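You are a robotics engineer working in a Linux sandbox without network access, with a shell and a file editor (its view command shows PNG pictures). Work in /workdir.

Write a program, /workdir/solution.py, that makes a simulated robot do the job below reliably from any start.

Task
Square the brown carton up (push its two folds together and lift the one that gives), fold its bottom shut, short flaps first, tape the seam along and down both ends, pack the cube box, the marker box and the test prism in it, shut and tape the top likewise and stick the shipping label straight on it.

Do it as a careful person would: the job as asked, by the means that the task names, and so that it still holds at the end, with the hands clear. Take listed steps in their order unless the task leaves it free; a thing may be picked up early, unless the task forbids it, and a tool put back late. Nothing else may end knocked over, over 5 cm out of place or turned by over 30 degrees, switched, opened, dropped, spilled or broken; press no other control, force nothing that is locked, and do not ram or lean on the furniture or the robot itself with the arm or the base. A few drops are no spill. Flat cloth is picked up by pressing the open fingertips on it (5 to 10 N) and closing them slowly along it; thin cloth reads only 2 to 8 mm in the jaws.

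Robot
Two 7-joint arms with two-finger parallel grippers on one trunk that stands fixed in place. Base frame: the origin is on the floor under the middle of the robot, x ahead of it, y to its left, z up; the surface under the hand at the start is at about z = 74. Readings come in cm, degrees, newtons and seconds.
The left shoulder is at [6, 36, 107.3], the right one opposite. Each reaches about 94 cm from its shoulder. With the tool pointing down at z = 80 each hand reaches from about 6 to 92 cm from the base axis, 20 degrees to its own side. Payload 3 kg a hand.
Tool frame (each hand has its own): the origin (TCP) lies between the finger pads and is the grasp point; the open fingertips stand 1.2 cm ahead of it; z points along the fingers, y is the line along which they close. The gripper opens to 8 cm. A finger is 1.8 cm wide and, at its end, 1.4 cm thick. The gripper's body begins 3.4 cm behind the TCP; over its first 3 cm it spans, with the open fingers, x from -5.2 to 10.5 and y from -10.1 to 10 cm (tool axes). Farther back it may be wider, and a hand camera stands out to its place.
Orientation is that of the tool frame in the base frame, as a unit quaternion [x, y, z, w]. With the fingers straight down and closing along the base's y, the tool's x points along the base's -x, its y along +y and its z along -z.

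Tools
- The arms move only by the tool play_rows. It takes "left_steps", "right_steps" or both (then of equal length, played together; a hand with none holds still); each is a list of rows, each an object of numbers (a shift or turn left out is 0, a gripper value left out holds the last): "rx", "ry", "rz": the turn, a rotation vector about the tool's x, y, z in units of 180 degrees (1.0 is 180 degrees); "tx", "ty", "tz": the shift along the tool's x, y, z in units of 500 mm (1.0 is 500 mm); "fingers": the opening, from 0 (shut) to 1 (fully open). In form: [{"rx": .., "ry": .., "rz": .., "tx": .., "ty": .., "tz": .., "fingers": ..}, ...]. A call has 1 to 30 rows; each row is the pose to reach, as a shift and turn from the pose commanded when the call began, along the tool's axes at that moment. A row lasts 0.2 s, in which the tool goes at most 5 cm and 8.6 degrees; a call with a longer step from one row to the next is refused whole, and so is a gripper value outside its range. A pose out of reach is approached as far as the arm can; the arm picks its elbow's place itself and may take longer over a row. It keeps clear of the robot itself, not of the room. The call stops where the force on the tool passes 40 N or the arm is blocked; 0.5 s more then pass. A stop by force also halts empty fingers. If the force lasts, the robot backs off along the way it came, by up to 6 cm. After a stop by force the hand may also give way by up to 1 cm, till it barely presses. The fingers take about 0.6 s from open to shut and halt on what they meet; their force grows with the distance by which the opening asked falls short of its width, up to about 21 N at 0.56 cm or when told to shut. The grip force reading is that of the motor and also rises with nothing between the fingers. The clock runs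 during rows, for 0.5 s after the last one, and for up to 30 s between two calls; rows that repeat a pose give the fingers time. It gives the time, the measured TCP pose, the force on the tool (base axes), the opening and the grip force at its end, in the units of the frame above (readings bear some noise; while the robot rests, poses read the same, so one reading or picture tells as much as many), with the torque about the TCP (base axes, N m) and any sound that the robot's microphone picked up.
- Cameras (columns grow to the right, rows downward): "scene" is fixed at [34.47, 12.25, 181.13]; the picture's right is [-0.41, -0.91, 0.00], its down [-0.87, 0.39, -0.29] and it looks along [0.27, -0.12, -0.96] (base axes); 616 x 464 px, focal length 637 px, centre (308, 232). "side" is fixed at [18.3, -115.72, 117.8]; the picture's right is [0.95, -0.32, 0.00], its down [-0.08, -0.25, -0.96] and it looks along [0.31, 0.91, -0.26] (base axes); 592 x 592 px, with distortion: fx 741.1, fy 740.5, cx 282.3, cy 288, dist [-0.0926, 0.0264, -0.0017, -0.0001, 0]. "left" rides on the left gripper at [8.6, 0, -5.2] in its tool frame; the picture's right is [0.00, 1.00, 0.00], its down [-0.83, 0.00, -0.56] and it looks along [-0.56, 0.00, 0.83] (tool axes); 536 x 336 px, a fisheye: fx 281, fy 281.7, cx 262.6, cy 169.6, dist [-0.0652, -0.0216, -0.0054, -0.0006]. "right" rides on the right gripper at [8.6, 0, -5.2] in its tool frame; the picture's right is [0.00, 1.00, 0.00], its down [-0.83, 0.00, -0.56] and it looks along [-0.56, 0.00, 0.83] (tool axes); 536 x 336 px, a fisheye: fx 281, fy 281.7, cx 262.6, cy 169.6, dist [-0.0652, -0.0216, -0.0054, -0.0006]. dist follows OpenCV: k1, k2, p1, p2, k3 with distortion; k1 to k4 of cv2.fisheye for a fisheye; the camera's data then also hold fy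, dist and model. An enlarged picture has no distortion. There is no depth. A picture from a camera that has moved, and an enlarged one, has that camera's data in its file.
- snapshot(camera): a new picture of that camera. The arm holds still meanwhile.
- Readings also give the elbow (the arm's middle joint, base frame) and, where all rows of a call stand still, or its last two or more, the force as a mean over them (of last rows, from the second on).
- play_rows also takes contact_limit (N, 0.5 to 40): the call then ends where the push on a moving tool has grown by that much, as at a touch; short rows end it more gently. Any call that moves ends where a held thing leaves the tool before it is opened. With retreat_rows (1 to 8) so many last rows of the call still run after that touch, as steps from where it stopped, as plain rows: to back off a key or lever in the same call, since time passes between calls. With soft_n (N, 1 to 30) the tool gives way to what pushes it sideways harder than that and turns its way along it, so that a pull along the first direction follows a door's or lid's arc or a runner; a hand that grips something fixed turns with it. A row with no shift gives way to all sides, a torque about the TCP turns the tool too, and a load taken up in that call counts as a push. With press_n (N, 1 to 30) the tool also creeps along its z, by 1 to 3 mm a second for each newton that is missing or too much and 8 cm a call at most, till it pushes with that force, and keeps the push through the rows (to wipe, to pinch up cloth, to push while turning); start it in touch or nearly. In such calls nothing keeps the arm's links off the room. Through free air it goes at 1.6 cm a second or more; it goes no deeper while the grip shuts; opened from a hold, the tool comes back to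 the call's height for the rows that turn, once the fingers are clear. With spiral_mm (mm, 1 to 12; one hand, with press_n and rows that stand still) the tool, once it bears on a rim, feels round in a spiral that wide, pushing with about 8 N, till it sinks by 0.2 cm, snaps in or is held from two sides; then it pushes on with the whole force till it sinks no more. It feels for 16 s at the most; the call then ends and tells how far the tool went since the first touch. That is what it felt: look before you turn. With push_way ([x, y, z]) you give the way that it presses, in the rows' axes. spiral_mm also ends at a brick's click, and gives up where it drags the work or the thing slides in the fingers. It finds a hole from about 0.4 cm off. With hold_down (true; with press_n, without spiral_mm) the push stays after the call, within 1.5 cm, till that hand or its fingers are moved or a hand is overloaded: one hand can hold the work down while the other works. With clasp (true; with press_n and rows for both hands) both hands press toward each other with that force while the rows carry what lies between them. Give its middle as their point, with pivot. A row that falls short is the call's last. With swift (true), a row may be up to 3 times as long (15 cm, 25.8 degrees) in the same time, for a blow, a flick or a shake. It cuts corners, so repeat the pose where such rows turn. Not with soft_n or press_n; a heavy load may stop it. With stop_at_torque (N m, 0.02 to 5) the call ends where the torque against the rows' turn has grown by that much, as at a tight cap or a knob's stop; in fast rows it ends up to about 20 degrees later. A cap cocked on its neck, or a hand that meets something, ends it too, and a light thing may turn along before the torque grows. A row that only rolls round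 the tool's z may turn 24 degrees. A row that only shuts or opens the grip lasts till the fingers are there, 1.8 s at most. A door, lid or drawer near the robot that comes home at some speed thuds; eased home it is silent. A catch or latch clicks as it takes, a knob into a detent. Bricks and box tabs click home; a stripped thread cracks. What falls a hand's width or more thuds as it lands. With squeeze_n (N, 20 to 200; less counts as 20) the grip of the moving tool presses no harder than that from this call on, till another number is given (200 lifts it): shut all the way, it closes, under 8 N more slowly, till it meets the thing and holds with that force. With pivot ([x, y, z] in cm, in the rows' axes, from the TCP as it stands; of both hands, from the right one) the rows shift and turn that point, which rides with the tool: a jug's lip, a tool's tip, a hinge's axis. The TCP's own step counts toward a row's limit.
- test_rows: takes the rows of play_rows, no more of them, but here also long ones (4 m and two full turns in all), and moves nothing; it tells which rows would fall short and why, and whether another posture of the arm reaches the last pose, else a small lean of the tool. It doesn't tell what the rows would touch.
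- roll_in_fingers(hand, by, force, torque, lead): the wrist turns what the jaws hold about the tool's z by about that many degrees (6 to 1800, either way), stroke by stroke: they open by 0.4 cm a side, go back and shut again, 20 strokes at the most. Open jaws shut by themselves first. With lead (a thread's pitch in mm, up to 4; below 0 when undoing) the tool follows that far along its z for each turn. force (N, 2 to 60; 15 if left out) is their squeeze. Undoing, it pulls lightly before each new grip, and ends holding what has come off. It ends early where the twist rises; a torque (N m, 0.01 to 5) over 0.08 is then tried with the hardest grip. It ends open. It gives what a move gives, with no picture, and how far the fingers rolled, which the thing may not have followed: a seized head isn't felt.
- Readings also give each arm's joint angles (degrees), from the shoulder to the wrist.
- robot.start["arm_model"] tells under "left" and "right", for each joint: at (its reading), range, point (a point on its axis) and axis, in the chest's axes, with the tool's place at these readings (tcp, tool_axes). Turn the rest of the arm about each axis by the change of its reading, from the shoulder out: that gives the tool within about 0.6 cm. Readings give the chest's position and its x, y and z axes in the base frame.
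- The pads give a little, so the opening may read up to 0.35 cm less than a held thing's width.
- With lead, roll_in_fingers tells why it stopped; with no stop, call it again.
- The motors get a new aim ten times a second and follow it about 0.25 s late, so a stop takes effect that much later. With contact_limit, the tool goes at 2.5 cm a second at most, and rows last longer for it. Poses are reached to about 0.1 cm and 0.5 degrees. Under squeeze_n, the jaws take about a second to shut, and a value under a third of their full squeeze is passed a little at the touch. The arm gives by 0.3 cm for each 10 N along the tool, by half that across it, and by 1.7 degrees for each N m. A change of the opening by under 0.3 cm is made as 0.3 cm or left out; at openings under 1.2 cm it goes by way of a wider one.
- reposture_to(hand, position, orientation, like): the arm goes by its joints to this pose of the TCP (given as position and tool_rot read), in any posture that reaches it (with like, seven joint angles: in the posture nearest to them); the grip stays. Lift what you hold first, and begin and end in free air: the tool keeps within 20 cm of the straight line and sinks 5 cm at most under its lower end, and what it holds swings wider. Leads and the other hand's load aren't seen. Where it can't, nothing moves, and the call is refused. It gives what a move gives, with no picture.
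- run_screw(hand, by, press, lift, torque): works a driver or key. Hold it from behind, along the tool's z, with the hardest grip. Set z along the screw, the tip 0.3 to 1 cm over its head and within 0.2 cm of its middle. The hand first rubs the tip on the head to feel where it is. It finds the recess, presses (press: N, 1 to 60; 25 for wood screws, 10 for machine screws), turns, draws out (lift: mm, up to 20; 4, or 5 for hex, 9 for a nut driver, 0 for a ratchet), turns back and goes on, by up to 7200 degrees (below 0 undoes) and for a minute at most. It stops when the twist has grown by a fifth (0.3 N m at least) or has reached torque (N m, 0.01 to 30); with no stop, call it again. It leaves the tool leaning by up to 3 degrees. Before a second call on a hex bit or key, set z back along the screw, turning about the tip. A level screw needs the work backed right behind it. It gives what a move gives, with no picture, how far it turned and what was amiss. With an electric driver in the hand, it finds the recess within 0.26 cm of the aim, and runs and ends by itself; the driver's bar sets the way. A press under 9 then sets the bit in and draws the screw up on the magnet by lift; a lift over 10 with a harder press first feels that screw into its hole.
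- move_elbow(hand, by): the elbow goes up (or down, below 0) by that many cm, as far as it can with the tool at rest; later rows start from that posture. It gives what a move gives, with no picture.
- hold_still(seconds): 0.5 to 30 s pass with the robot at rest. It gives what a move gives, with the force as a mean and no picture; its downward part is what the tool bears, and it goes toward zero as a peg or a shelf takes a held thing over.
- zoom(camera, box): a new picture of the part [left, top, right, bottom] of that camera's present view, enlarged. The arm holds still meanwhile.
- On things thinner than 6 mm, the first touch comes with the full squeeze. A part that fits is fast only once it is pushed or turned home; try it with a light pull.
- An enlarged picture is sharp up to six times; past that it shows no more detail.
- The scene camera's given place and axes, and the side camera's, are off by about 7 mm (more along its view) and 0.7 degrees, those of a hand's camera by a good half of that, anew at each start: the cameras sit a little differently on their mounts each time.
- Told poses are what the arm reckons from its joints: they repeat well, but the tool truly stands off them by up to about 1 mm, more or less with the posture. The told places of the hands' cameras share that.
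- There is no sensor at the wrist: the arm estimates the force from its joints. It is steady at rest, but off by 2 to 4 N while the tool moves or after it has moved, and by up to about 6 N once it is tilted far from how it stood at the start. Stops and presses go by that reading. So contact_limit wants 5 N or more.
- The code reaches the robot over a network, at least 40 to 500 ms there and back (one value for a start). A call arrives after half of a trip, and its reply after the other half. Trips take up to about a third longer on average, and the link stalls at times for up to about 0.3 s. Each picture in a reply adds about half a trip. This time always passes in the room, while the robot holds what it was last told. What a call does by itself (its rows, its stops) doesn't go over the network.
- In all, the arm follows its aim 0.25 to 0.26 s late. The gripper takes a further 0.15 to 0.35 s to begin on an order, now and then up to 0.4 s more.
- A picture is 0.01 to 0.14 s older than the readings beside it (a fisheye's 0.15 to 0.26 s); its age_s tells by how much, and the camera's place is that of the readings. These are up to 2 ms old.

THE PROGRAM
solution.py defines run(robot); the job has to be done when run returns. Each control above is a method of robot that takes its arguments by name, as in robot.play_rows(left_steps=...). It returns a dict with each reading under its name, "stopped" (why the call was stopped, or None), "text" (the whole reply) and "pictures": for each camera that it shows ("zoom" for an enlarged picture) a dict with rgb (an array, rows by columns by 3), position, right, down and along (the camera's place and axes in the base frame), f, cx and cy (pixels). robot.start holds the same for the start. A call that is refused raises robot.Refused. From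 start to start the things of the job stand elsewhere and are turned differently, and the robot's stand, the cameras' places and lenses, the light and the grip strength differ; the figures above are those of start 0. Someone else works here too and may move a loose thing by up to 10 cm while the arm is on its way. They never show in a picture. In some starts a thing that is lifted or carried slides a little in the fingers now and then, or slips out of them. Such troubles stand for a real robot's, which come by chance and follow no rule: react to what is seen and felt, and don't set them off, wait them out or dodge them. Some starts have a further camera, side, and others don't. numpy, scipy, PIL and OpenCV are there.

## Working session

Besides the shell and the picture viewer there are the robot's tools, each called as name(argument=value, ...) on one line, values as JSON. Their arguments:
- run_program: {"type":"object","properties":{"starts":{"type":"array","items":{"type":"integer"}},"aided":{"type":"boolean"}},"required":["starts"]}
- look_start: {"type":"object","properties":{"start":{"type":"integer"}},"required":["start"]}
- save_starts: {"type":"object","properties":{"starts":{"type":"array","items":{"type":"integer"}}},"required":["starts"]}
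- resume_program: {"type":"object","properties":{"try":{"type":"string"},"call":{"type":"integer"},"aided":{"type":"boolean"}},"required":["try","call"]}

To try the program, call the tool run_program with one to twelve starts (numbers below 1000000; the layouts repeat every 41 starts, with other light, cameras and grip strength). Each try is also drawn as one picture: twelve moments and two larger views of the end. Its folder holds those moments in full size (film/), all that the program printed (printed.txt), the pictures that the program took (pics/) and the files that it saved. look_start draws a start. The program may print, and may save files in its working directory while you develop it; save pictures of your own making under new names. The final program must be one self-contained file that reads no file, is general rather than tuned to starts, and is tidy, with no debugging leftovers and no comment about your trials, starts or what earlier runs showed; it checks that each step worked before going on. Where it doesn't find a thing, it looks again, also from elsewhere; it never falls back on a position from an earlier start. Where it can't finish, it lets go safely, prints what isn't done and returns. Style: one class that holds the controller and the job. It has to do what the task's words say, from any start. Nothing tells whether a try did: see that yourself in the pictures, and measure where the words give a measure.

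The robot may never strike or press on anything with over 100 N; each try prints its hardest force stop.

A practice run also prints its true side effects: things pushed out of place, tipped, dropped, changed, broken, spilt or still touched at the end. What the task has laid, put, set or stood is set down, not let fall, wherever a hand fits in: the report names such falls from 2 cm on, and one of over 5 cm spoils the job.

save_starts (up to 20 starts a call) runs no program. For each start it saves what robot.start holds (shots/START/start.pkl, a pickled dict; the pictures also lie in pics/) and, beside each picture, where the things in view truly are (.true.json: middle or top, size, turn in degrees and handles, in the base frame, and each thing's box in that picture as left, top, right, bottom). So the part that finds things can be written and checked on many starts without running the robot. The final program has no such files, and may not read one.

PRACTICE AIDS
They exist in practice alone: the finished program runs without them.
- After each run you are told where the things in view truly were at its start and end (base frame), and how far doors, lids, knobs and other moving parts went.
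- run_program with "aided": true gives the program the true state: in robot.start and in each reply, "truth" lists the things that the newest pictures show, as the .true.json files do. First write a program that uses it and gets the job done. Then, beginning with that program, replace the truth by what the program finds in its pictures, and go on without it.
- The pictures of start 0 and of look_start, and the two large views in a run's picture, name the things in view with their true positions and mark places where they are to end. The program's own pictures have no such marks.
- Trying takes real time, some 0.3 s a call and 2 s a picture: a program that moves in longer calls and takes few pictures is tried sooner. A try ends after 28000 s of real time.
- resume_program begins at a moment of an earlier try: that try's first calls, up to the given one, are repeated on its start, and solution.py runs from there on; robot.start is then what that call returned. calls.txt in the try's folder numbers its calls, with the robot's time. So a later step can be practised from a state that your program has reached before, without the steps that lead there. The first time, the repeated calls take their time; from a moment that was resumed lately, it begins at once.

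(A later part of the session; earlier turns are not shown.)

```bash
cd /workdir; cat src/f_fold.py src/g_tape.py
```

```text
    # ------------------------------------------------------------ folding flaps

    def hinge(self):
        """The middle between the folds of the upper long flaps."""
        return self.carton.at + Z * hinge_height(self.lower)

    def work_on_flaps(self, action, wanted, flaps, trouble):
        """Do an action till the pictures show these upper flaps near the angles wanted."""
        for _ in range(3):
            before = self.carton.flaps
            wanted = [wanted[i] if i in flaps else before[i] for i in range(4)]
            self.attempt(action)
            now = self.look_at_upright(self.lower, wanted, before).flaps
            if all(now[i] / wanted[i] > 1 - 14 / abs(wanted[i]) for i in flaps):
                return
        raise RuntimeError(trouble)

    def at_long_flaps(self, path, leans):
        """Bring a hand to each long flap, with the leans that suit the arms best; gives their paths."""
        choices = [{"left": path(2, left), "right": path(0, right)} for left, right in leans]
        return choices[self.prepare(*choices)]

    def splay(self):
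        """Bend both long flaps outward, so that the hands can get at the short ones and into the carton."""
        carton, hinge = self.carton, self.hinge()

        def path(flap, leans):
            side = carton.v * (flap - 1)

            def pose(angle, reach=6.5, inset=0.0):
                lean = np.interp(angle, (10, 60), leans)
                axes = frame(leaning(side, lean), x=side)
                inset += (FLAP - reach) * sin(max(lean - angle, 0))
                tip = hinge + side * (WIDTH / 2 + reach * sin(angle) - inset) + Z * reach * cos(angle)
                return tip - axes @ (0.9, 0, TIP), axes, 0

            start = pose(0, inset=0.7)
            return [shifted(start, -7 * start[1][:, 2]), start, *(pose(a) for a in np.linspace(0, 90, 13)),
                    *(pose(a, 6.5 + (90 - a) / 25) for a in np.linspace(80, 20, 6)), shifted(pose(20), 8 * Z)]

        paths = self.at_long_flaps(path, (((0, 0), (20, 0)), ((0, -15), (20, 0))))
        self.move(step=1.5, **stretch(paths, 0, 2))
        self.move(step=1, **stretch(paths, 2, 15))
        self.move(step=1.5, **stretch(paths, 15, None))
        self.note_carton(carton, upright_shape(90, self.lower, (-50, 0, -50, 0)))

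    def spread_long_flaps(self):
        self.work_on_flaps(self.splay, (-47, 0, -47, 0), (0, 2), "the long flaps do not stay out of the way")

    def fold_short_flap(self, end):
        """Take the flap at that end (1 or -1) down by its edge; then pinch it toward its wall, so that it stays level."""
        carton = self.carton
        inward, axes = -end * carton.u, frame(-Z, x=-carton.v)
        hinge = self.hinge() - CARD * Z - inward * LENGTH / 2 + carton.v * 2

        def pose(angle, reach, offset, opening=0.0, press=0.15):
            way, face = inward * sin(angle) + Z * cos(angle), Z * sin(angle) - inward * cos(angle)
            return hinge + way * reach + face * CARD + inward * (offset - opening / 2) + Z * (TIP - press), axes, opening

        def by_edge(angle):
            if angle > 90:
                return pose(angle, SHORT_FLAP - 2, 1.4)
            return pose(angle, SHORT_FLAP, -0.6, press=np.interp(angle, (25, 60), (0.35, 0.15)))

        def by_face(angle):
            if angle < 90:
                return pose(angle, 5.8, -1.4, 6.5)
            return pose(angle, 4.4, 0, np.interp(angle, (132, 150), (6.5, 2.8)))

        above = [shifted(by_edge(0), 7 * Z), shifted(by_edge(0), 1.5 * Z)]
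        first = [by_edge(a) for a in (*range(0, 121, 6), *range(110, 50, -10))] + [shifted(by_edge(60), 1.5 * Z)]
        second = [by_face(a) for a in (*range(50, 131, 5), *range(132, 151, 3))]
        back = second[-8::-2] + [shifted(second[0], 10 * Z)]
        if carton.flaps[2 - end] < 45:
            self.prepare({"right": above + first + second + back})
            self.move(step=2, right=above)
            self.move(step=0.4, right=first[:1])
            self.move(step=0.9, right=first[1:] + [shifted(first[-1], Z)])
        else:
            self.prepare({"right": back[::-1] + back})
        self.move(step=2, right=[shifted(second[0], 3 * Z)])
        self.move(step=0.9, right=second)
        self.wait(8)
        self.grip(right=6.5)
        self.move(step=1.5, right=back)

    def fold_short_flaps(self):
        for end in (1, -1):
            self.work_on_flaps(lambda: self.fold_short_flap(end), SHUT, [2 - end], "a short flap does not stay down")

    def sweep_long_flaps(self):
        """Sweep both long flaps in at once, each hand at a flap's edge."""
        carton, hinge = self.carton, self.hinge()

        def path(flap, leans):
            side, splayed = carton.v * (flap - 1), min(carton.flaps[flap], -5)

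            def pose(angle, off=0.0):
                axes = frame(leaning(side, np.interp(angle, (-45, -10, 0, 20, 45), (leans[0], 0, 0, 0.65 * leans[1], leans[1]))), x=side)
                way, face = Z * cos(angle) - side * sin(angle), side * cos(angle) + Z * sin(angle)
                root = hinge + side * (WIDTH / 2 + off) + face * CARD - way * np.interp(angle, (-47, -20), (0, 0.15))
                if angle <= 0:
                    return root + way * FLAP + axes @ (0.9, 0, 1.5 - TIP), axes, 0
                edge = 0.9 * np.clip(axes[:, 0] @ face * 8, -1, 1)
                return root + way * np.interp(angle, (20, 60), (6.5, 4.7)) + axes @ (edge, 0, -TIP), axes, 0

            angles = np.linspace(splayed, 0, 10).tolist() + list(range(5, 86, 5))
            return [shifted(pose(splayed, 1.5), 8 * Z), pose(splayed, 1.5), *map(pose, angles),
                    *map(pose, (60, 45, 30)), shifted(pose(30), 8 * Z + 5 * side)]

        paths = self.at_long_flaps(path, (((0, 30), (0, 35)), ((0, 15), (0, 45)), ((-10, 5), (0, 50))))
        self.move(step=2, **stretch(paths, 0, 2))
        self.move(step=1, **stretch(paths, 2, -4))
        self.wait(10)
        self.move(step=1.5, **stretch(paths, -4, None))

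    def fold_long_flaps(self):
        """Fold the long flaps in; if the short ones are in their way, fold those again first."""
        for _ in range(3):
            before = self.carton.flaps
            self.attempt(self.sweep_long_flaps)
            flaps = self.look_at_upright(self.lower, FOLDED, before, (-10, 85, -10, 85)).flaps
            if min(flaps[::2]) > 36:
                return
            if -35 < max(flaps[::2]) < 15:
                self.spread_long_flaps()
                self.fold_short_flaps()
        raise RuntimeError("the long flaps do not fold in")

    def swivel(self, yaw):
        """Turn the standing carton on the spot, between the open fingers of both hands at its end walls."""
        carton, hinge = self.carton, self.hinge()

        def path(end):
            def pose(turned, off):
                out = end * turn(Z, turned)[:, 0]
                axes = frame(leaning(out, 22), x=out)
                return hinge - 2 * Z + out * (LENGTH / 2 + CARD + off) - axes @ (-0.9, 0, TIP), axes, 8

            return [shifted(pose(carton.yaw, 4), 9 * Z), pose(carton.yaw, 1.5), *(pose(a, -0.15) for a in np.linspace(carton.yaw, yaw, 9)),
                    pose(yaw, 1.5), shifted(pose(yaw, 4), 9 * Z)]

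        paths = {"left": path(-1), "right": path(1)}
        self.prepare(paths)
        self.move(step=2, **stretch(paths, 0, 2))
        self.move(step=0.6, **stretch(paths, 2, -1))
        self.note_carton(place(*carton.at[:2], yaw), carton.shape)
        self.move(step=2, **stretch(paths, -1, None))
    # ------------------------------------------------------------ the tape gun

    @staticmethod
    def at_gun(gun):
        """The tool's pose when it holds the gun that lies at that place."""
        return gun.at + GUN_LEVEL * Z + gun.axes @ GUN_GRIP[0], gun.axes @ GUN_GRIP[1]

    def over_gun(self, gun):
        return shifted(self.at_gun(gun), 9 * Z)

    def look_at_gun(self):
        """The gun's place, if it lies right side up near where it was."""
        above = self.at_gun(self.gun)
        self.prepare({"right": [shifted(above, 22 * Z), shifted(above, 10 * Z), above]})
        self.wait(0.5)
        gun = self.find_gun([self.picture("right")])
        if gun and gun.score > 0.7 and np.linalg.norm(gun.at - self.gun.at) < 14:
            self.note_gun(gun)
            return gun
        return None

    def grasp_gun(self, then):
        """Take the lying gun by its handle; of the lists of moves that then(gun) offers, gives the one that suits best."""
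        grasp, choices = self.at_gun(self.gun), then(self.gun)
        down = [(*shifted(grasp, 12 * Z), 5.5), (*grasp, 5.5)]
        self.carry("right", None, gun_balls(GUN_GRIP))
        try:
            best = self.prepare(*(joined({"right": down}, *moves) for moves in choices))
        finally:
            self.carry("right")
        self.move(step=2, right=down)
        self.grip(right=0)
        if abs(self.opening("right") - 2.15) > 0.4:
            raise Stopped("the tape gun is not in the hand")
        return choices[best]

    def release_gun(self, gun):
        self.carry("right")
        self.grip(right=5.5)
        self.note_gun(gun)
        self.try_move(step=2.5, rest=0, right=[shifted(self.aim["right"], 9 * Z)])

    def gun_place(self):
        """Where the gun waits: at the table's right end, nose toward the robot, so that it only has to be tipped up."""
        return place(min(self.near_edge + 26, 75), max(self.right_end + 15, -58), -165)

    def slide_gun(self, goal):
        """Slide the gun to the goal; it is turned, about its roll, at the end of its way that is farther right."""
        def then(gun):
            ends = [each.at + each.axes @ GUN_BALANCE for each in (gun, goal)]
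            pivot, least = min(ends, key=lambda end: end[1]), wrap(goal.yaw - gun.yaw)
            ways = [[place(*(pivot - turn(Z, yaw) @ GUN_BALANCE)[:2], yaw) for yaw in gun.yaw + np.linspace(0, by, 13)] + [goal]
                    for by in (least, least - 360 * np.sign(least)) if abs(by) < 270]
            return [[{"right": [self.at_gun(spot) for spot in way]}, {"right": [self.over_gun(goal)]}] for way in ways]

        slide, _ = self.grasp_gun(then)
        self.move(step=2, swing=5, **slide)
        self.release_gun(goal)

    def search_gun(self):
        """Look all over the table for the gun; gives the middle of its handle, the way to its nose, and the views."""
        x = self.near_edge + 12
        views = self.lookout_views(self.station.at)
        for hand, y in (("right", -55), ("right", -35), ("left", 20), ("right", -10)):
            views += self.views_from_above(hand, [vec(x, y, TABLE + 40)])
            found = self.find_handle(views)
            if found:
                break
        else:
            raise RuntimeError("the tape gun is not to be seen on the table")
        above = vec(*found[0][:2], max(found[0][2] + 24, TABLE + 32))
        close = self.views_from_above("right", [above + by for by in ((-6, -13, 0), (-22, 0, 0), (-6, 13, 0))])
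        return (*(self.find_handle(views + close) or found), close)

    def lay_down_hanging_gun(self, left, on_edge):
        """Take the gun, which hangs by its butt, to free table and lay it down with the tool's `left` (1 or -1) y to its left.

        A gun that was taken on its edge comes down on its roll, and is then rolled over to the right.
        """
        middle, start = vec(min(self.near_edge + 19, 66), self.right_end + 21, TABLE), self.aim["right"]

        def path(yaw, length=28.0):
            way, side = turn(Z, yaw)[:, 0], turn(Z, yaw)[:, 1]
            axes, nose = frame(leaning(-way, 0 if on_edge else 25), y=left * side), middle + 14 * way + 6 * on_edge * side
            line = np.linspace(start[0] * (1, 1, 0) + TABLE * Z, nose, 12)
            clear = next((h for h in (3, 10, 23) if min(distance_to(line + Z * (h + 6), box).min() for box in self.boxes()) > 6), 31)
            top, end = Z * max(TABLE + 29 + clear, start[0][2]), 8.1 if on_edge else GUN_LEVEL
            arc = [(nose - way * length * cos(a) + Z * (end + (length - end) * sin(a)), axes) for a in range(90, -1, -6)]
            rim = nose - way * length - 2.7 * side
            arc += [(rim + turn(way, a) @ (arc[-1][0] - rim), turn(way, a) @ axes) for a in (14, 28, 42)] * on_edge
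            return [start, (start[0] * (1, 1, 0) + top, start[1]), (nose * (1, 1, 0) + top, axes), (nose + 32 * Z, axes), *arc]

        def lying(yaw):
            return place(*(middle - turn(Z, yaw) @ GUN_BALANCE)[:2], yaw)

        yaw = min(range(0, 360, 45), key=lambda yaw: self.plan({"right": 0}, right=path(yaw))[0]
                  + self.plan(right=[self.at_gun(lying(yaw))])[0] + min(hand_gap(path(yaw), self.boxes()) - 2, 0) ** 2 * 10)
        self.move(step=2.5, right=path(yaw)[1:4])
        self.try_move(step=0.3, rest=0, options={"contact_limit": 7}, right=path(yaw, 22)[4:5])
        self.move(step=1.5, swing=5, right=path(yaw, self.pose("right")[0][2] - TABLE)[5:])
        self.carry("right")
        self.grip(right=7)
        self.withdraw(step=1, right=-6 * self.aim["right"][1][:, 2])
        self.release_gun(lying(yaw))

    def fetch_gun(self):
        """Lift the fallen gun by its butt, and lay it right side up on the right of the table."""
        self.things.pop("tape gun", None)
        middle, along, views = self.search_gun()
        way, butt, lying = unit(along * (1, 1, 0)), middle - 4 * along, self.find_gun(views)
        butt[2] = max(butt[2], TABLE + 2)
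        self.things["tape gun"] = [block(middle + 16 * along, frame(along, x=Z), (10, 16, 19))]
        ways = [[(butt - 10 * axes[:, 2] + 8 * Z, axes, 7.5), (butt - 5 * axes[:, 2], axes, 7.5), (butt, axes, 7.5),
                 (butt + 5 * way + 29 * Z, frame(leaning(-way, lean / 2), x=axes[:, 0]))]
                for lean in (20, 0, -20) for axes in (frame(leaning(-way, lean), x=camera * way) for camera in (1, -1))]
        room = [min(hand_gap(poses[:3], self.boxes()), 1) for poses in ways]
        ways = [poses for poses, gap in zip(ways, room) if gap > max(room) - 1]
        poses = ways[self.prepare(*({"right": poses} for poses in ways))]
        self.move(step=2, right=poses[:2])
        self.try_move(step=0.5, options={"contact_limit": 10}, right=poses[2:3])
        self.grip(right=0)
        if not 1.7 < self.opening("right") < 4:
            raise Stopped("the tape gun is not in the hand")
        on_edge = self.opening("right") > 2.7
        left = np.sign(poses[2][1][:, 1] @ np.cross(Z, way)) * (1 if on_edge or lying and lying.score > 0.7 else -1)
        self.carry("right", "tape gun", [((0, 0, z), 5) for z in (10, 17, 24)])
        self.move(step=1.5, right=poses[3:])
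        self.lay_down_hanging_gun(left, on_edge)

    def bring_gun_to(self, goal):
        for _ in range(8):
            gun = self.look_at_gun()
            if gun is None:
                self.attempt(self.fetch_gun)
            elif np.linalg.norm(gun.at - goal.at) > 2.5 or abs(wrap(gun.yaw - goal.yaw)) > 12:
                self.attempt(self.slide_gun, goal)
            else:
                return
            if self.held["right"]:
                self.attempt(self.lay_down_hanging_gun, 1, False)
        raise RuntimeError("the tape gun could not be moved")

    def raising(self, gun):
        """The tool's poses that stand the lying gun on its nose, which bears it and slides on the table toward the carton."""
        nose = vec(ROLLER[0] + 1.1, ROLLER[1], -GUN_LEVEL)
        start, spot, poses = gun.at + gun.axes @ (*nose[:2], 0), self.carton.at + 22 * self.carton.u + GUN_LEVEL * self.carton.v, []
        for share in np.linspace(0, 1, 17):
            pitch = share ** 2
            axes = turn(Z, gun.yaw + wrap(self.carton.yaw - 90 - gun.yaw) * share) @ turn(Y, 90 * pitch)
            at = start + (spot - start) * share + Z * (0.1 * (share > 0) + 3 * max(0, pitch - 0.6))
            poses.append((at + axes @ (GUN_GRIP[0] - nose), axes @ GUN_GRIP[1]))
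        return poses

    def take_gun(self):
        """Hold the long flaps shut with the left hand, and tip the gun up with the right."""
        parts = self.taping_parts()
        self.grasp_gun(lambda gun: [[parts["close"], {"right": self.raising(gun)}, *list(parts.values())[1:]]])
        self.move(step=0.8, **parts["close"])
        self.move(step=0.4, **parts["hold"])
        self.carry("right", "tape gun", gun_balls(GUN_GRIP))
        self.move(step=2, swing=5, rest=0, right=self.raising(self.gun))

    def lay_gun_down(self):
        goal = self.gun_place()
        way = self.raising(goal)[::-1]
        way.insert(0, shifted(way[0], Z * (hinge_height(self.lower) + 3)))
        self.swing_elbow("right", {"right": way})
        if self.plan({"right": 0}, right=[self.aim["right"], *way])[0] > 60:
            self.prepare({"right": way})
        self.move(step=3, rest=0, right=way[:2])
        self.move(step=2, swing=5, right=way[2:])
        self.release_gun(goal)

    def roller_at(self, along, height, tilt):
        """The tool's pose with the roller that far along the seam and over the top; tilt leans the handle forward."""
        way = -self.carton.u
        x, y = -Z * cos(tilt) - way * sin(tilt), Z * sin(tilt) - way * cos(tilt)
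        axes = np.column_stack([x, y, np.cross(x, y)])
        roller = self.hinge() + way * along + Z * (CARD + height)
        return roller + axes @ (GUN_GRIP[0] - ROLLER), axes @ GUN_GRIP[1]

    def straddle(self, along, height, opening):
        """The left fingertips over both long flaps, that far along the seam."""
        way = -self.carton.u
        return self.hinge() + way * along + Z * (CARD + height + TIP), frame(leaning(way, 5), x=way), opening

    def taping_parts(self, sink=0.0, firm=0.0):
        """The moves of a pass of tape, by name.

        `sink` is how much lower than reckoned the roller meets the top, `firm` how much deeper it aims into the card.
        """
        r, edge = ROLLER_RADIUS, LENGTH / 2 + CARD
        wall, top, first, second = edge + r, r - 0.4 - firm / 3, -edge - r + 0.9 + firm, edge + r - 1.15 - firm

        def gun(*points):
            return {"right": [self.roller_at(along, height - sink, tilt) for along, height, tilt in points]}

        def hold(*points):
            return {"left": [self.straddle(*point) for point in points]}

        def aside(height, out):
            u, v = self.carton.u, self.carton.v
            axes = turn(v, -45) @ frame(leaning(v, 36), x=v)
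            corner = axes @ (0.9, 1.4 * np.sign(-axes[2, 1]), TIP)
            return self.hinge() - 8 * u + v * (7 + out) + Z * (CARD + height) - corner, axes, 0

        return {
            "close": hold((9.3, 10, 7.5), (9.3, 5, 7.5), (9.3, 2, 7.5), (9.3, 0.3, 5)),
            "hold": hold((9.3, -0.8, 5)),
            "come": gun((-wall - 3, -5.8, -30), (-wall - 1.2, -5.8, -47)),
            "first end": gun((first, -5.8, -47), (first, -0.5, -47), (-wall + 0.7, r + 0.6, -47)),
            "over": gun((-wall + 1, r + 0.7, -3), (-10.4, r + 0.7, -3)),
            "touch": gun((-10.4, r - 1.2, -3)),
            "first half": gun((-10.4, top, -3), (0.5, top, -3)),
            "change": {"left": [self.straddle(10.5, 3, 5), shifted(self.straddle(15, 5, 0), 10 * self.carton.v), aside(4, 4), aside(1, 0)]},
            "steady": {"left": [aside(-1.05, 0)]},
            "second half": gun((0.5, top, -3), (10, top, -3)),
            "round": gun((11, r - 0.3, 3), *((edge + (r - 0.5) * sin(a), (r - 0.5) * cos(a), a * 76 / 90) for a in (30, 60, 90))),
            "second end": gun((second, -0.5, 76), (second, -5.3, 76)),
            "cut": gun((wall - 0.6, -5, 60), (wall - 0.6, -4.5, 42), (wall - 0.3, -4.5, 34)),
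            "leave": gun((wall + 3, -4, 34), (wall + 6, 5, 20)),
            "let go": {"left": [aside(4, 3), aside(12, 6)]},
            "back": gun((0, 5, 0), (-22, 5, 0)),
        }

    def roll_on(self, name, sink, back):
        """Lay a stretch of tape; unless the tape is heard to run, go back by those moves and press harder."""
        for firm in (0, 0.5, 1):
            self.sounds.clear()
            self.move(step=0.55, swing=4, **self.taping_parts(sink, firm)[name])
            if "rip" in self.sounds:
                return
            self.move(step=1, swing=4, right=[self.roller_at(along, height - sink, tilt) for along, height, tilt in back])
        raise Stopped(f"the tape does not take on the {name}")

    def lay_tape(self):
        """One pass: up the first end, along the seam and down the other end, where the tape is cut."""
        parts, wall, clear = self.taping_parts(), LENGTH / 2 + CARD + ROLLER_RADIUS + 1, ROLLER_RADIUS + 0.5
        moves = list(parts.values())

        def play(*moves):
            for name, step in moves:
                self.move(step=step, swing=4, **parts[name])

        self.swing_elbow("right", *moves[2:5])
        play(("come", 2))
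        self.roll_on("first end", 0, [(-wall, clear, -47), (-wall, -5.8, -47)])
        play(("over", 0.6))
        self.swing_elbow("right", *moves[5:])
        self.try_move(step=0.12, rest=0, options={"contact_limit": 7}, **parts["touch"])
        sink = self.roller_at(-10.4, ROLLER_RADIUS - 0.2, -3)[0][2] - self.pose("right")[0][2]
        parts = self.taping_parts(sink)
        play(("hold", 0.4))
        self.roll_on("first half", sink, [(0.5, clear, -3), (-10.4, clear, -3)])
        play(("change", 2), ("steady", 0.4))
        self.roll_on("second half", sink, [(10, clear, -3), (0.5, clear, -3)])
        play(("round", 0.6))
        self.roll_on("second end", sink, [(wall, -5.3, 76), (wall, 0, 76)])
        play(("cut", 0.5), ("leave", 1.5), ("let go", 3), ("back", 3))

    def face_gun_arm(self):
        """Turn the seam across the right arm's reach, which is the only way that the arm can follow it."""
        for _ in range(3):
            yaw = heading(self.carton.at - self.arm["right"].point[1]) - 96
            if abs(yaw - self.carton.yaw) < 4:
                return
            self.attempt(self.swivel, yaw)
            self.look_at_upright(self.lower, self.carton.flaps)

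    def bare_stretches(self):
        """How many spots along the seam and down its ends look like the bare card beside them."""
        carton, top, bare = self.carton, self.hinge() + CARD * Z, 0
        for hand, end in zip(HANDS, (-1, 1)):
            out = end * carton.u
            self.prepare(*({hand: [(top + 13 * side + 17 * Z, frame(leaning(side, 5), x=side))]}
                           for side in (turn(Z, by) @ out for by in (0, -15, 15))))
            self.grip(**{hand: 8})
            view = self.picture(hand)
            spots = [top + out * along for along in np.arange(0, 10.5, 2)]
            spots += [top + out * (LENGTH / 2 + CARD) - Z * down for down in (1.3, 3.3)]
            pixels = project(view, np.array([[spot + carton.v * v for v in (-0.8, 0, 0.8, -6, -5, 5, 6)] for spot in spots]))
            red, blue, light = (np.median(tone[:, 3:], axis=1) - np.median(tone[:, :3], axis=1)
                                for tone in (sample(tone, pixels) for tone in view.tones))
            bare += np.sum(np.hypot(red - blue, light) < 0.08)
        return bare

    def tape(self):
        """Tape the seam and look the tape over; a pass that leaves a gap is followed by another."""
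        for _ in range(5):
            self.face_gun_arm()
            self.bring_gun_to(self.gun_place())
            laid = self.attempt(self.take_gun) and self.attempt(self.lay_tape)
            if not (self.held["right"] and self.attempt(self.lay_gun_down)):
                if self.held["right"]:
                    self.attempt(self.lay_gun_down)
                self.bring_gun_to(self.gun_place())
            if min(self.look_at_upright(self.lower, SHUT, FOLDED).flaps[::2]) > 80 and self.bare_stretches() <= laid:
                return
        raise RuntimeError("the tape does not cover the seam and its ends")
```

```bash
cd /workdir; cat src/a_head.py src/y_run.py aid.py
```

```text
"""Erect a carton, pack it, tape it shut and label it, with two arms and their hand cameras.

Lengths are in cm and angles in degrees, in the robot's base frame. A pose is (position, axes).
"""
import re
from types import SimpleNamespace

import cv2
import numpy as np
from scipy.spatial.transform import Rotation

X, Y, Z = np.eye(3)
HANDS = ("left", "right")
TABLE, TABLE_LENGTH = 74.0, 124.0
TIP = 1.2  # the fingertips stand this far ahead of the TCP

# The carton: inner length and width, height of its walls, width of its flaps, thickness of the card.
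LENGTH, WIDTH, WALL, FLAP, SHORT_FLAP, CARD = 22.0, 16.0, 10.1, 8.0, 7.65, 0.35
LID = WALL + 2 * CARD  # height of the shut carton
STATION_YAW = -40.0  # heading of the seam while the carton is folded and packed
SQUEEZE = 0.5  # each hand aims this far into a wall that it clasps


class Stopped(RuntimeError):
    """A move did not go as it should; the step may be tried again."""


class Unseen(RuntimeError):
    """The pictures do not show what was looked for."""


# ---------------------------------------------------------------- geometry

def vec(*values):
    return np.array(values, float)


def unit(v):
    return np.asarray(v, float) / np.linalg.norm(v)


def sin(angle):
    return np.sin(np.radians(angle))


def cos(angle):
    return np.cos(np.radians(angle))


def wrap(angle, period=360.0):
    return (angle + period / 2) % period - period / 2


def heading(v):
    return np.degrees(np.arctan2(v[1], v[0]))


def turn(axis, angle):
    return Rotation.from_rotvec(unit(axis) * np.radians(angle)).as_matrix()


def frame(z, x=None, y=None):
    """Axes with the given z, and with x or y as near as can be to the one given."""
    z = unit(z)
    x = unit(x - z * (x @ z)) if y is None else unit(np.cross(y, z))
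    return np.column_stack([x, np.cross(z, x), z])


def leaning(side, lean):
    """Direction of fingers that point down from a hand which leans toward `side`."""
    return -Z * cos(lean) - side * sin(lean)


def shifted(pose, by):
    return (pose[0] + by, *pose[1:])


def angle_between(a, b):
    return np.degrees(np.arccos(np.clip((np.trace(a.T @ b) - 1) / 2, -1, 1)))


def blend(a, b, count):
    """`count` even steps from pose a to pose b."""
    twist = Rotation.from_matrix(a[1].T @ b[1]).as_rotvec()
    return [(a[0] + (b[0] - a[0]) * f, a[1] @ Rotation.from_rotvec(twist * f).as_matrix(), *b[2:])
            for f in np.arange(1, count + 1) / count]


def in_steps(paths, step, swing):
    """Cut paths of equal length, whose poses are reached together, into short steps."""
    out = {hand: [path[0]] for hand, path in paths.items()}
    for i in range(1, len(next(iter(paths.values())))):
        need = max(max(np.linalg.norm(p[i][0] - p[i - 1][0]) / step, angle_between(p[i - 1][1], p[i][1]) / swing)
                   for p in paths.values())
        for hand, path in paths.items():
            out[hand] += blend(path[i - 1], path[i], max(1, int(np.ceil(need - 1e-3))))
    return out


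def joined(*parts):
    """Moves of one hand or both, which follow each other, as a path of the same length for each hand."""
    paths = {hand: [next(part[hand][0] for part in parts if hand in part)]
             for hand in HANDS if any(hand in part for part in parts)}
    for part in parts:
        count = max(map(len, part.values()))
        for hand, path in paths.items():
            path += part.get(hand, [])
            path += path[-1:] * (count - len(part.get(hand, [])))
    return paths


def stretch(paths, first, last):
    return {hand: path[first:last] for hand, path in paths.items()}


def block(middle, axes, size):
    """A cuboid, as an obstacle."""
    return np.asarray(middle, float), axes, np.asarray(size, float) / 2


def slab(points):
    """The cuboid with these eight corners, which come in the order that corners() gives."""
    edges = points[[4, 2, 1]] - points[0]
    return block(points.mean(0), frame(edges[2], x=edges[0]), np.linalg.norm(edges, axis=1))


def corners(box):
    signs = np.array([(i, j, k) for i in (-1, 1) for j in (-1, 1) for k in (-1, 1)])
    return box[0] + (signs * box[2]) @ box[1].T


def distance_to(points, box):
    d = np.abs((points - box[0]) @ box[1]) - box[2]
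    return np.linalg.norm(np.maximum(d, 0), axis=-1) + np.minimum(d.max(-1), 0)


def place(x, y, yaw, **more):
    """Where a thing stands on the table."""
    axes = turn(Z, yaw)
    return SimpleNamespace(at=vec(x, y, TABLE), yaw=yaw, axes=axes, u=axes[:, 0], v=axes[:, 1], **more)


# ---------------------------------------------------------------- kinematics

# Spheres (place in the tool frame, radius) that cover the hand; the last eight stand for what it holds.
HAND_BALLS = [((0, 0, -13), 4.5), ((0, -6, -12.5), 3), ((0, -7.3, -6.7), 3.4), ((0, -2.5, -6.7), 3.4),
              ((0, 2.5, -6.7), 3.4), ((0, 7.3, -6.7), 3.4), ((9.3, 0, -6.3), 1.9), ((5.5, 0, -8), 1.2),
              ((-3.6, 0, -6.2), 2.1), ((0, -3.6, -1), 2.2), ((0, 3.6, -1), 2.2)] + [((0, 0, -1), 2)] * 8
LINK_BALLS = 18


def arm_model(data, origin, axes):
    """Joint axes of one arm in the base frame, and spheres that cover its links."""
    point = np.array(data["point"]) @ axes + origin
    axis = np.array([unit(a) for a in data["axis"]]) @ axes
    tcp = np.array(data["tcp"]) @ axes + origin
    tool = Rotation.from_matrix((np.array(data["tool_axes"]) @ axes).T).as_matrix()
    fore, bulge = axis[4] * np.sign(axis[4] @ (point[4] - point[3])), -axis[5]
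    balls = [(1, point[1] + 5.5 * axis[1], 6.5), (1, point[1] - 5.5 * axis[1], 6.5), (1, (point[1] + point[2]) / 2, 6),
             (2, point[2], 6), (2, point[3] + 5.5 * axis[3], 6.2), (3, point[3] - 5.5 * axis[3], 6.2),
             (3, point[4] - 36 * fore, 6), (4, point[4] - 27 * fore, 6), (4, point[4] - 19 * fore + 3 * bulge, 5.5),
             (4, point[4] - 10 * fore + 8 * bulge, 4), (4, point[4] + 8.5 * bulge, 5.3), (5, point[4], 5.4),
             (5, tcp - 24.5 * tool[:, 2], 5), (5, tcp - 18.5 * tool[:, 2], 5), (4, point[4] + 4.3 * bulge, 5.4)]
    balls += [(3, point[3] + share * (point[4] - point[3]), 6.5) for share in (0.35, 0.55, 0.75)]
    balls += [(6, tcp + tool @ at, radius) for at, radius in HAND_BALLS]
    link, ball, radius = map(np.array, zip(*balls))
    return SimpleNamespace(zero=np.array(data["at"]), limits=np.array(data["range"]), point=point, axis=axis,
                           skew=np.array([np.cross(np.eye(3), a) for a in axis]), tcp=tcp, tool=tool,
                           link=link, ball=ball, radius=radius.astype(float))


def chain(arm, q):
    """Turn and shift of each link, for many postures at once."""
    a = np.radians(q - arm.zero)[:, :, None, None]
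    own = np.eye(3) + np.sin(a) * arm.skew + (1 - np.cos(a)) * (arm.skew @ arm.skew)
    offset = arm.point - (own @ arm.point[:, :, None])[..., 0]
    axes, shift = own.copy(), offset.copy()
    for i in range(1, 7):
        shift[:, i] = shift[:, i - 1] + (axes[:, i - 1] @ offset[:, i, :, None])[..., 0]
        axes[:, i] = axes[:, i - 1] @ own[:, i]
    return axes, shift


def tool_pose(arm, q):
    axes, shift = chain(arm, q[None])
    return axes[0, 6] @ arm.tcp + shift[0, 6], axes[0, 6] @ arm.tool


def arm_balls(arm, q):
    axes, shift = chain(arm, q.reshape(-1, 7))
    balls = (axes[:, arm.link] @ arm.ball[:, :, None])[..., 0] + shift[:, arm.link]
    return balls.reshape(*q.shape[:-1], -1, 3)


def jacobian(arm, q):
    """Place and axes of the tool, and how they change with each joint; 30 cm count as much as a radian."""
    axes, shift = chain(arm, q)
    tcp = axes[:, 6] @ arm.tcp + shift[:, 6]
    point, axis = (axes @ arm.point[:, :, None])[..., 0] + shift, (axes @ arm.axis[:, :, None])[..., 0]
    return tcp, axes[:, 6] @ arm.tool, np.concatenate([np.cross(axis, tcp[:, None] - point) / 30, axis], 2)


def agility(arm, q):
    """How far each posture is from one in which the tool can't move some way."""
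    jac = jacobian(arm, q.reshape(-1, 7))[2]
    return np.sqrt(np.abs(np.linalg.eigvalsh(jac.transpose(0, 2, 1) @ jac)[:, 0])).reshape(q.shape[:-1])


def solve(arm, q, pose, rounds=3):
    """Least joint motions that take the postures q to the pose, and how far each falls short."""
    for _ in range(rounds):
        tcp, axes, jac = jacobian(arm, q)
        error = np.hstack([(pose[0] - tcp) / 30, Rotation.from_matrix(pose[1] @ axes.transpose(0, 2, 1)).as_rotvec()])
        size = np.linalg.norm(error, axis=1)
        error *= np.minimum(1, 0.4 / (size + 1e-9))[:, None]
        change = jac @ np.linalg.solve(jac.transpose(0, 2, 1) @ jac + 1e-3 * np.eye(6), error[..., None])
        q = np.clip(q + np.degrees(change[..., 0]), *arm.limits.T)
    return q, size * 30


def postures(arm, pose, near):
    """Distinct postures that reach the pose."""
    random = np.random.default_rng(0)
    q = arm.limits.mean(1) + random.uniform(-0.45, 0.45, (300, 7)) * np.ptp(arm.limits, axis=1)
    q[:, 3] = random.uniform(70, 150, len(q))
    q[:40] = near + random.normal(0, 1, (40, 7)) * np.linspace(0, 40, 40)[:, None]
    q, short = solve(arm, q, pose, 30)
    q = q[short < 0.05]
    return q[np.sort(np.unique(np.round(q / 11), axis=0, return_index=True)[1])]


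def follow(arm, q, poses):
    """How the postures q go along the poses, and how far each falls short at worst."""
    trace, worst = [], np.zeros(len(q))
    for pose in poses:
        q, short = solve(arm, q, pose)
        trace.append(q)
        worst = np.maximum(worst, short)
    return np.array(trace), worst


def ball_gap(a, a_radius, b, b_radius):
    """Gaps between two sets of spheres, pair by pair."""
    squared = (a * a).sum(-1)[..., None] + (b * b).sum(-1)[..., None, :] - 2 * a @ np.swapaxes(b, -1, -2)
    return np.sqrt(np.maximum(squared, 0)) - a_radius[:, None] - b_radius


def hand_gap(poses, boxes):
    """Least gap between a hand at these poses and the boxes."""
    at, radius = map(np.array, zip(*HAND_BALLS[:9], HAND_BALLS[-1]))
    balls = np.array([pose[0] + at @ pose[1].T for pose in poses])
    return min((distance_to(balls, box) - radius).min() for box in boxes)


    # ------------------------------------------------------------ the job

    def tidy_up(self):
        """Put the gun back where it lay, and take the hands away."""
        self.bring_gun_to(self.gun_home)
        self.travel(**{hand: self.lookout_posture(hand, self.station.at) for hand in HANDS})

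    def steps(self):
        return [("survey", self.survey), ("room", self.make_room), ("square", self.square_up), ("stand", lambda: self.stand_up(OPEN)),
                ("splay", self.spread_long_flaps), ("short", self.fold_short_flaps), ("long", self.fold_long_flaps),
                ("tape", self.tape), ("turn", self.turn_over),
                ("pack", self.pack), ("short2", self.fold_short_flaps), ("long2", self.fold_long_flaps),
                ("tape2", self.tape), ("label", self.put_label_on), ("tidy", self.tidy_up)]

    def run(self):
        for name, step in self.steps():
            step()


def run(robot):
    CartonJob(robot).run()


# ================================================================ development wrapper
import pickle, base64, traceback, time as _time
np.set_printoptions(precision=1, suppress=True, linewidth=200)


class Aid(CartonJob):
    def setup(self):
        self.T, self.ncall, self.saved, self.stage = {}, getattr(self, "ncall", 0), [], ""
        self.sounds = []
        for arm in self.arm.values():
            if len(arm.link) == 36:
                arm.link, arm.radius = np.insert(arm.link, 14, 4), np.insert(arm.radius, 14, 5.4)
                arm.ball = np.insert(arm.ball, 14, arm.point[4] - 4.3 * arm.axis[5], axis=0)
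                arm.ball[10], arm.radius[10] = arm.point[4] - 8.5 * arm.axis[5], 5.3

    def call(self, control, **a):
        try:
            r = CartonJob.call(self, control, **a)
        except self.robot.Refused as e:
            self.say("REFUSED %s %s %s: %s" % (control, a.get("hand"), np.round(a.get("like", 0)), str(e)[:200]), LOUDPLAN or control == "play_rows"); raise
        except Stopped as e:
            self.ncall += 1; self.say("!! %d %s: %s" % (self.ncall, e, self.now["stopped"])); raise
        self.ncall += 1
        for t in r.get("truth") or []:
            name = t["name"].replace("brown carton ", ""); old = self.T.get(name)
            if old and "centre" in t and (name in ITEMS and self.stage != "pack" and "2" not in self.stage and self.stage not in ("label", "tidy") or name == "label feeder") \
                    and np.linalg.norm(np.subtract(t["centre"], old["centre"])) > 1:
                self.say("JUMP %s %s -> %s calls %d..%d" % (name, old["centre"], t["centre"], old["n"], self.ncall))
            self.T[name] = dict(t, n=self.ncall)
        skip = ("stops so far", "stopped in", "time", "left_", "right_", "chest", "left joints", "right joints")
        extra = [l for l in r["text"].split("\n") if not l.startswith(skip)]
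        if control in ("play_rows", "reposture_to", "hold_still", "move_elbow"):
            line = "%d %s t%.0f " % (self.ncall, control[:4], r["time"]) + " ".join(
                "%s%s F%s g%.2f q%s" % (h[0], self.pose(h)[0], self.force(h), self.opening(h), self.joints(h).round().astype(int)) for h in HANDS)
            LOG.write(line + (" !%s %s" % (r["stopped"], extra) if r["stopped"] or extra else "") + "\n"); LOG.flush()
            usual = r["stopped"] and ("as much as was asked" in r["stopped"] or "held thing left" in r["stopped"])
            if r["stopped"] and not usual or [e for e in extra if "heard" not in e] or "thud" in r["text"]:
                self.say("! %d %s %s" % (self.ncall, (r["stopped"] or "")[:90], " ".join(extra)[:120]))
        return r

    def say(self, text, loud=True):
        LOG.write("## " + text + "\n"); LOG.flush()
        if loud: print(text)

    def develop(self, hand, picture):
        view = CartonJob.develop(self, hand, picture)
        self.saved.append((self.ncall, self.stage, hand, picture, {k: v for k, v in self.now.items() if k not in ("pictures", "truth")},
                           {k: t for k, t in self.T.items() if t["n"] == self.ncall}))
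        return view

    def plan(self, keep=None, **paths):
        cost, traces = CartonJob.plan(self, keep, **paths)
        self.costs = getattr(self, "costs", []) + [cost]
        self.say("plan %s %.1f %s" % (list(paths), cost, [t[0].round().astype(int) for t in traces.values()]), False)
        return cost, traces

    def prepare(self, *choices):
        self.costs = []
        try:
            best = CartonJob.prepare(self, *choices)
            import sys; who = sys._getframe(1).f_code.co_name
            if HOVER and who in ("open_walls", "drag_flat", "clasp", "pinch_and_stand", "at_long_flaps", "fold_short_flap", "swivel", "lay_tape", "stow_item", "stick_label"):
                for hand in choices[best]:
                    self.picture(hand); self.saved[-1] += (who, self.carton)
                t = self.T.get("inside"); self.say("hover %s est %s y%.0f | %s" % (who, self.carton.at[:2], self.carton.yaw, self.true_carton()), False)
                self.in_hand(who)
            return best
        finally:
            if min(self.costs) > 12: self.say("costs %s" % np.minimum(self.costs, 999).round().astype(int), LOUDPLAN)

    def in_hand(self, tag):
        for hand in HANDS:
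            t = self.T.get({"tape gun": "red tape gun", "label": "shipping label"}.get(self.held[hand], self.held[hand]))
            if t and t["n"] > self.ncall - 3:
                p, R = self.pose(hand)
                if self.held[hand] == "tape gun":
                    G = lambda x: GUN_GRIP[0] + GUN_GRIP[1] @ R.T @ (np.ravel(x)[:3] - p)
                    self.say("gun %s handle %s centre %s" % (tag, G(t.get("handles", t["centre"])), G(t["centre"])), LOUD)
                else:
                    self.say("held %s %s y%s t%s" % (self.held[hand], R.T @ (t["centre"] - p), t["yaw"], t["tilt"]), LOUD)

    def attempt(self, action, *a, **k):
        def told():
            try: action(*a, **k)
            except Stopped as e:
                self.say("STOPPED %d in %s: %s" % (self.ncall, action.__name__, str(e)[:150])); raise
        return CartonJob.attempt(self, told)

    def lay_tape(self):
        self.sounds = []; n = self.ncall
        CartonJob.lay_tape(self)
        if HOVER: self.call("snapshot", camera="right"); self.in_hand("after")

    def bare_stretches(self):
        b = CartonJob.bare_stretches(self); self.say("bare %d" % b, LOUD or b); return b

    def lies_in_carton(self, name):
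        b = CartonJob.lies_in_carton(self, name); self.say("in carton %s %s" % (b, self.true_items()), LOUD or not b); return b

    def label_skew(self):
        s = CartonJob.label_skew(self); t = self.T["shipping label"]
        self.say("skew %.1f true %s %.0f" % (s, (vec(*t["centre"]) - self.carton.at) @ self.carton.axes, wrap(t["yaw"] + 90 - self.T["brown carton"]["yaw"]))); return s

    def true_carton(self):
        T = {k: t for k, t in self.T.items() if t["n"] > self.ncall - 3}
        o = ""
        if "brown carton" in T: t = T["brown carton"]; o += "C%s y%.0f t%d " % (t["centre"], t["yaw"], t["tilt"])
        if "inside" in T: o += "I%s " % T["inside"]["top"]
        o += "w%s " % [T[k + " wall"]["now"] for k in ("left", "right") if k + " wall" in T][:1]
        for e in ("bottom", "top"):
            o += e[0] + ",".join("%.0f" % T[k]["now"] if k in T else "-" for k in (s + " " + e + " flap" for s in ("front", "right", "back", "left"))) + " "
        return o

    def look_at_carton(self, *a, **k):
        try:
            c = CartonJob.look_at_carton(self, *a, **k)
        except RuntimeError:
            self.say("LOST " + self.true_carton()); raise
        self.say("saw %s y%.1f o%.1f f%s s%.2f | %s" % (c.at[:2], c.yaw, c.opening, c.flaps.round(), c.score, self.true_carton()), False)
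        return c

    def find_item(self, views, name):
        f, t = CartonJob.find_item(self, views, name), self.T.get(name)
        if self.stage != "survey":
            self.say("item %s %s true %s" % (name, f and "%s y%.0f s%.2f" % (f.at[:2], f.yaw, f.score), t and (t["centre"], t["yaw"])), LOUD)
        return f

    def true_items(self):
        c = self.carton
        return " ".join("%s%s y%.0f t%s" % (n[:4], (vec(*t["centre"]) - c.at) @ c.axes, wrap(t["yaw"] - c.yaw, 180), t.get("tilt"))
                        for n, t in self.T.items() if n in ITEMS and t["n"] > self.ncall - 3)

    def survey(self):
        CartonJob.survey(self)
        o = "tab %.0f %.0f %.0f leaf %s cam %s %s" % (self.near_edge, self.left_end, self.right_end, self.leaflet and self.leaflet.at[:2],
                                                      self.camera["left"].error, self.camera["right"].error)
        for f, n, dy, per in [(self.carton, "brown carton", 0, 360), (self.gun, "red tape gun", 0, 360), (self.label, "shipping label", -90, 360)] + [
                (self.items.get(n), n, 90 * (n == "test prism"), 180) for n in ITEMS]:
            t = self.T.get(n)
            o += " %s:" % n[-6:] + ("NONE" if f is None else "-" if t is None else "%s%.0f" % (
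                f.at[:2] - np.ravel(t.get("handles", t["centre"]))[:2], wrap(f.yaw - t["yaw"] - dy, per)))
        self.say(o, LOUD)

    def state(self):
        return {k: v for k, v in vars(self).items() if k not in ("robot", "now", "saved", "T")}

    def run(self):
        steps = self.steps(); names = [n for n, _ in steps]; done = []
        try:
            for name, step in steps[names.index(FIRST) if FIRST else 0:names.index(LAST) + 1 if LAST else None]:
                self.stage = name; t0 = _time.process_time()
                step()
                pickle.dump(self.state(), open("state_%s.pkl" % name, "wb"))
                self.say("== %s call %d t %.0f cpu %.0f" % (name, self.ncall, self.now["time"], _time.process_time() - t0), False); done.append("%s %d" % (name, self.ncall))
        except Exception as e:
            self.say("FAILED in %s call %d: %s" % (self.stage, self.ncall, traceback.format_exc()[-420:] if not isinstance(e, RuntimeError) else e))
            LOG.write(traceback.format_exc()); LOG.flush()
            pickle.dump(self.state(), open("state_failed.pkl", "wb"))
        print("done:", ", ".join(done))
        pickle.dump(self.saved, open("views.pkl", "wb"))


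def run(robot):
    global LOG
    LOG = open("log.txt", "w")
    if STATE:
        job = Aid.__new__(Aid); vars(job).update(pickle.loads(base64.b64decode(STATE))); job.robot, job.now = robot, robot.start
    else:
        job = Aid(robot)
    job.setup()
    job.run()
```

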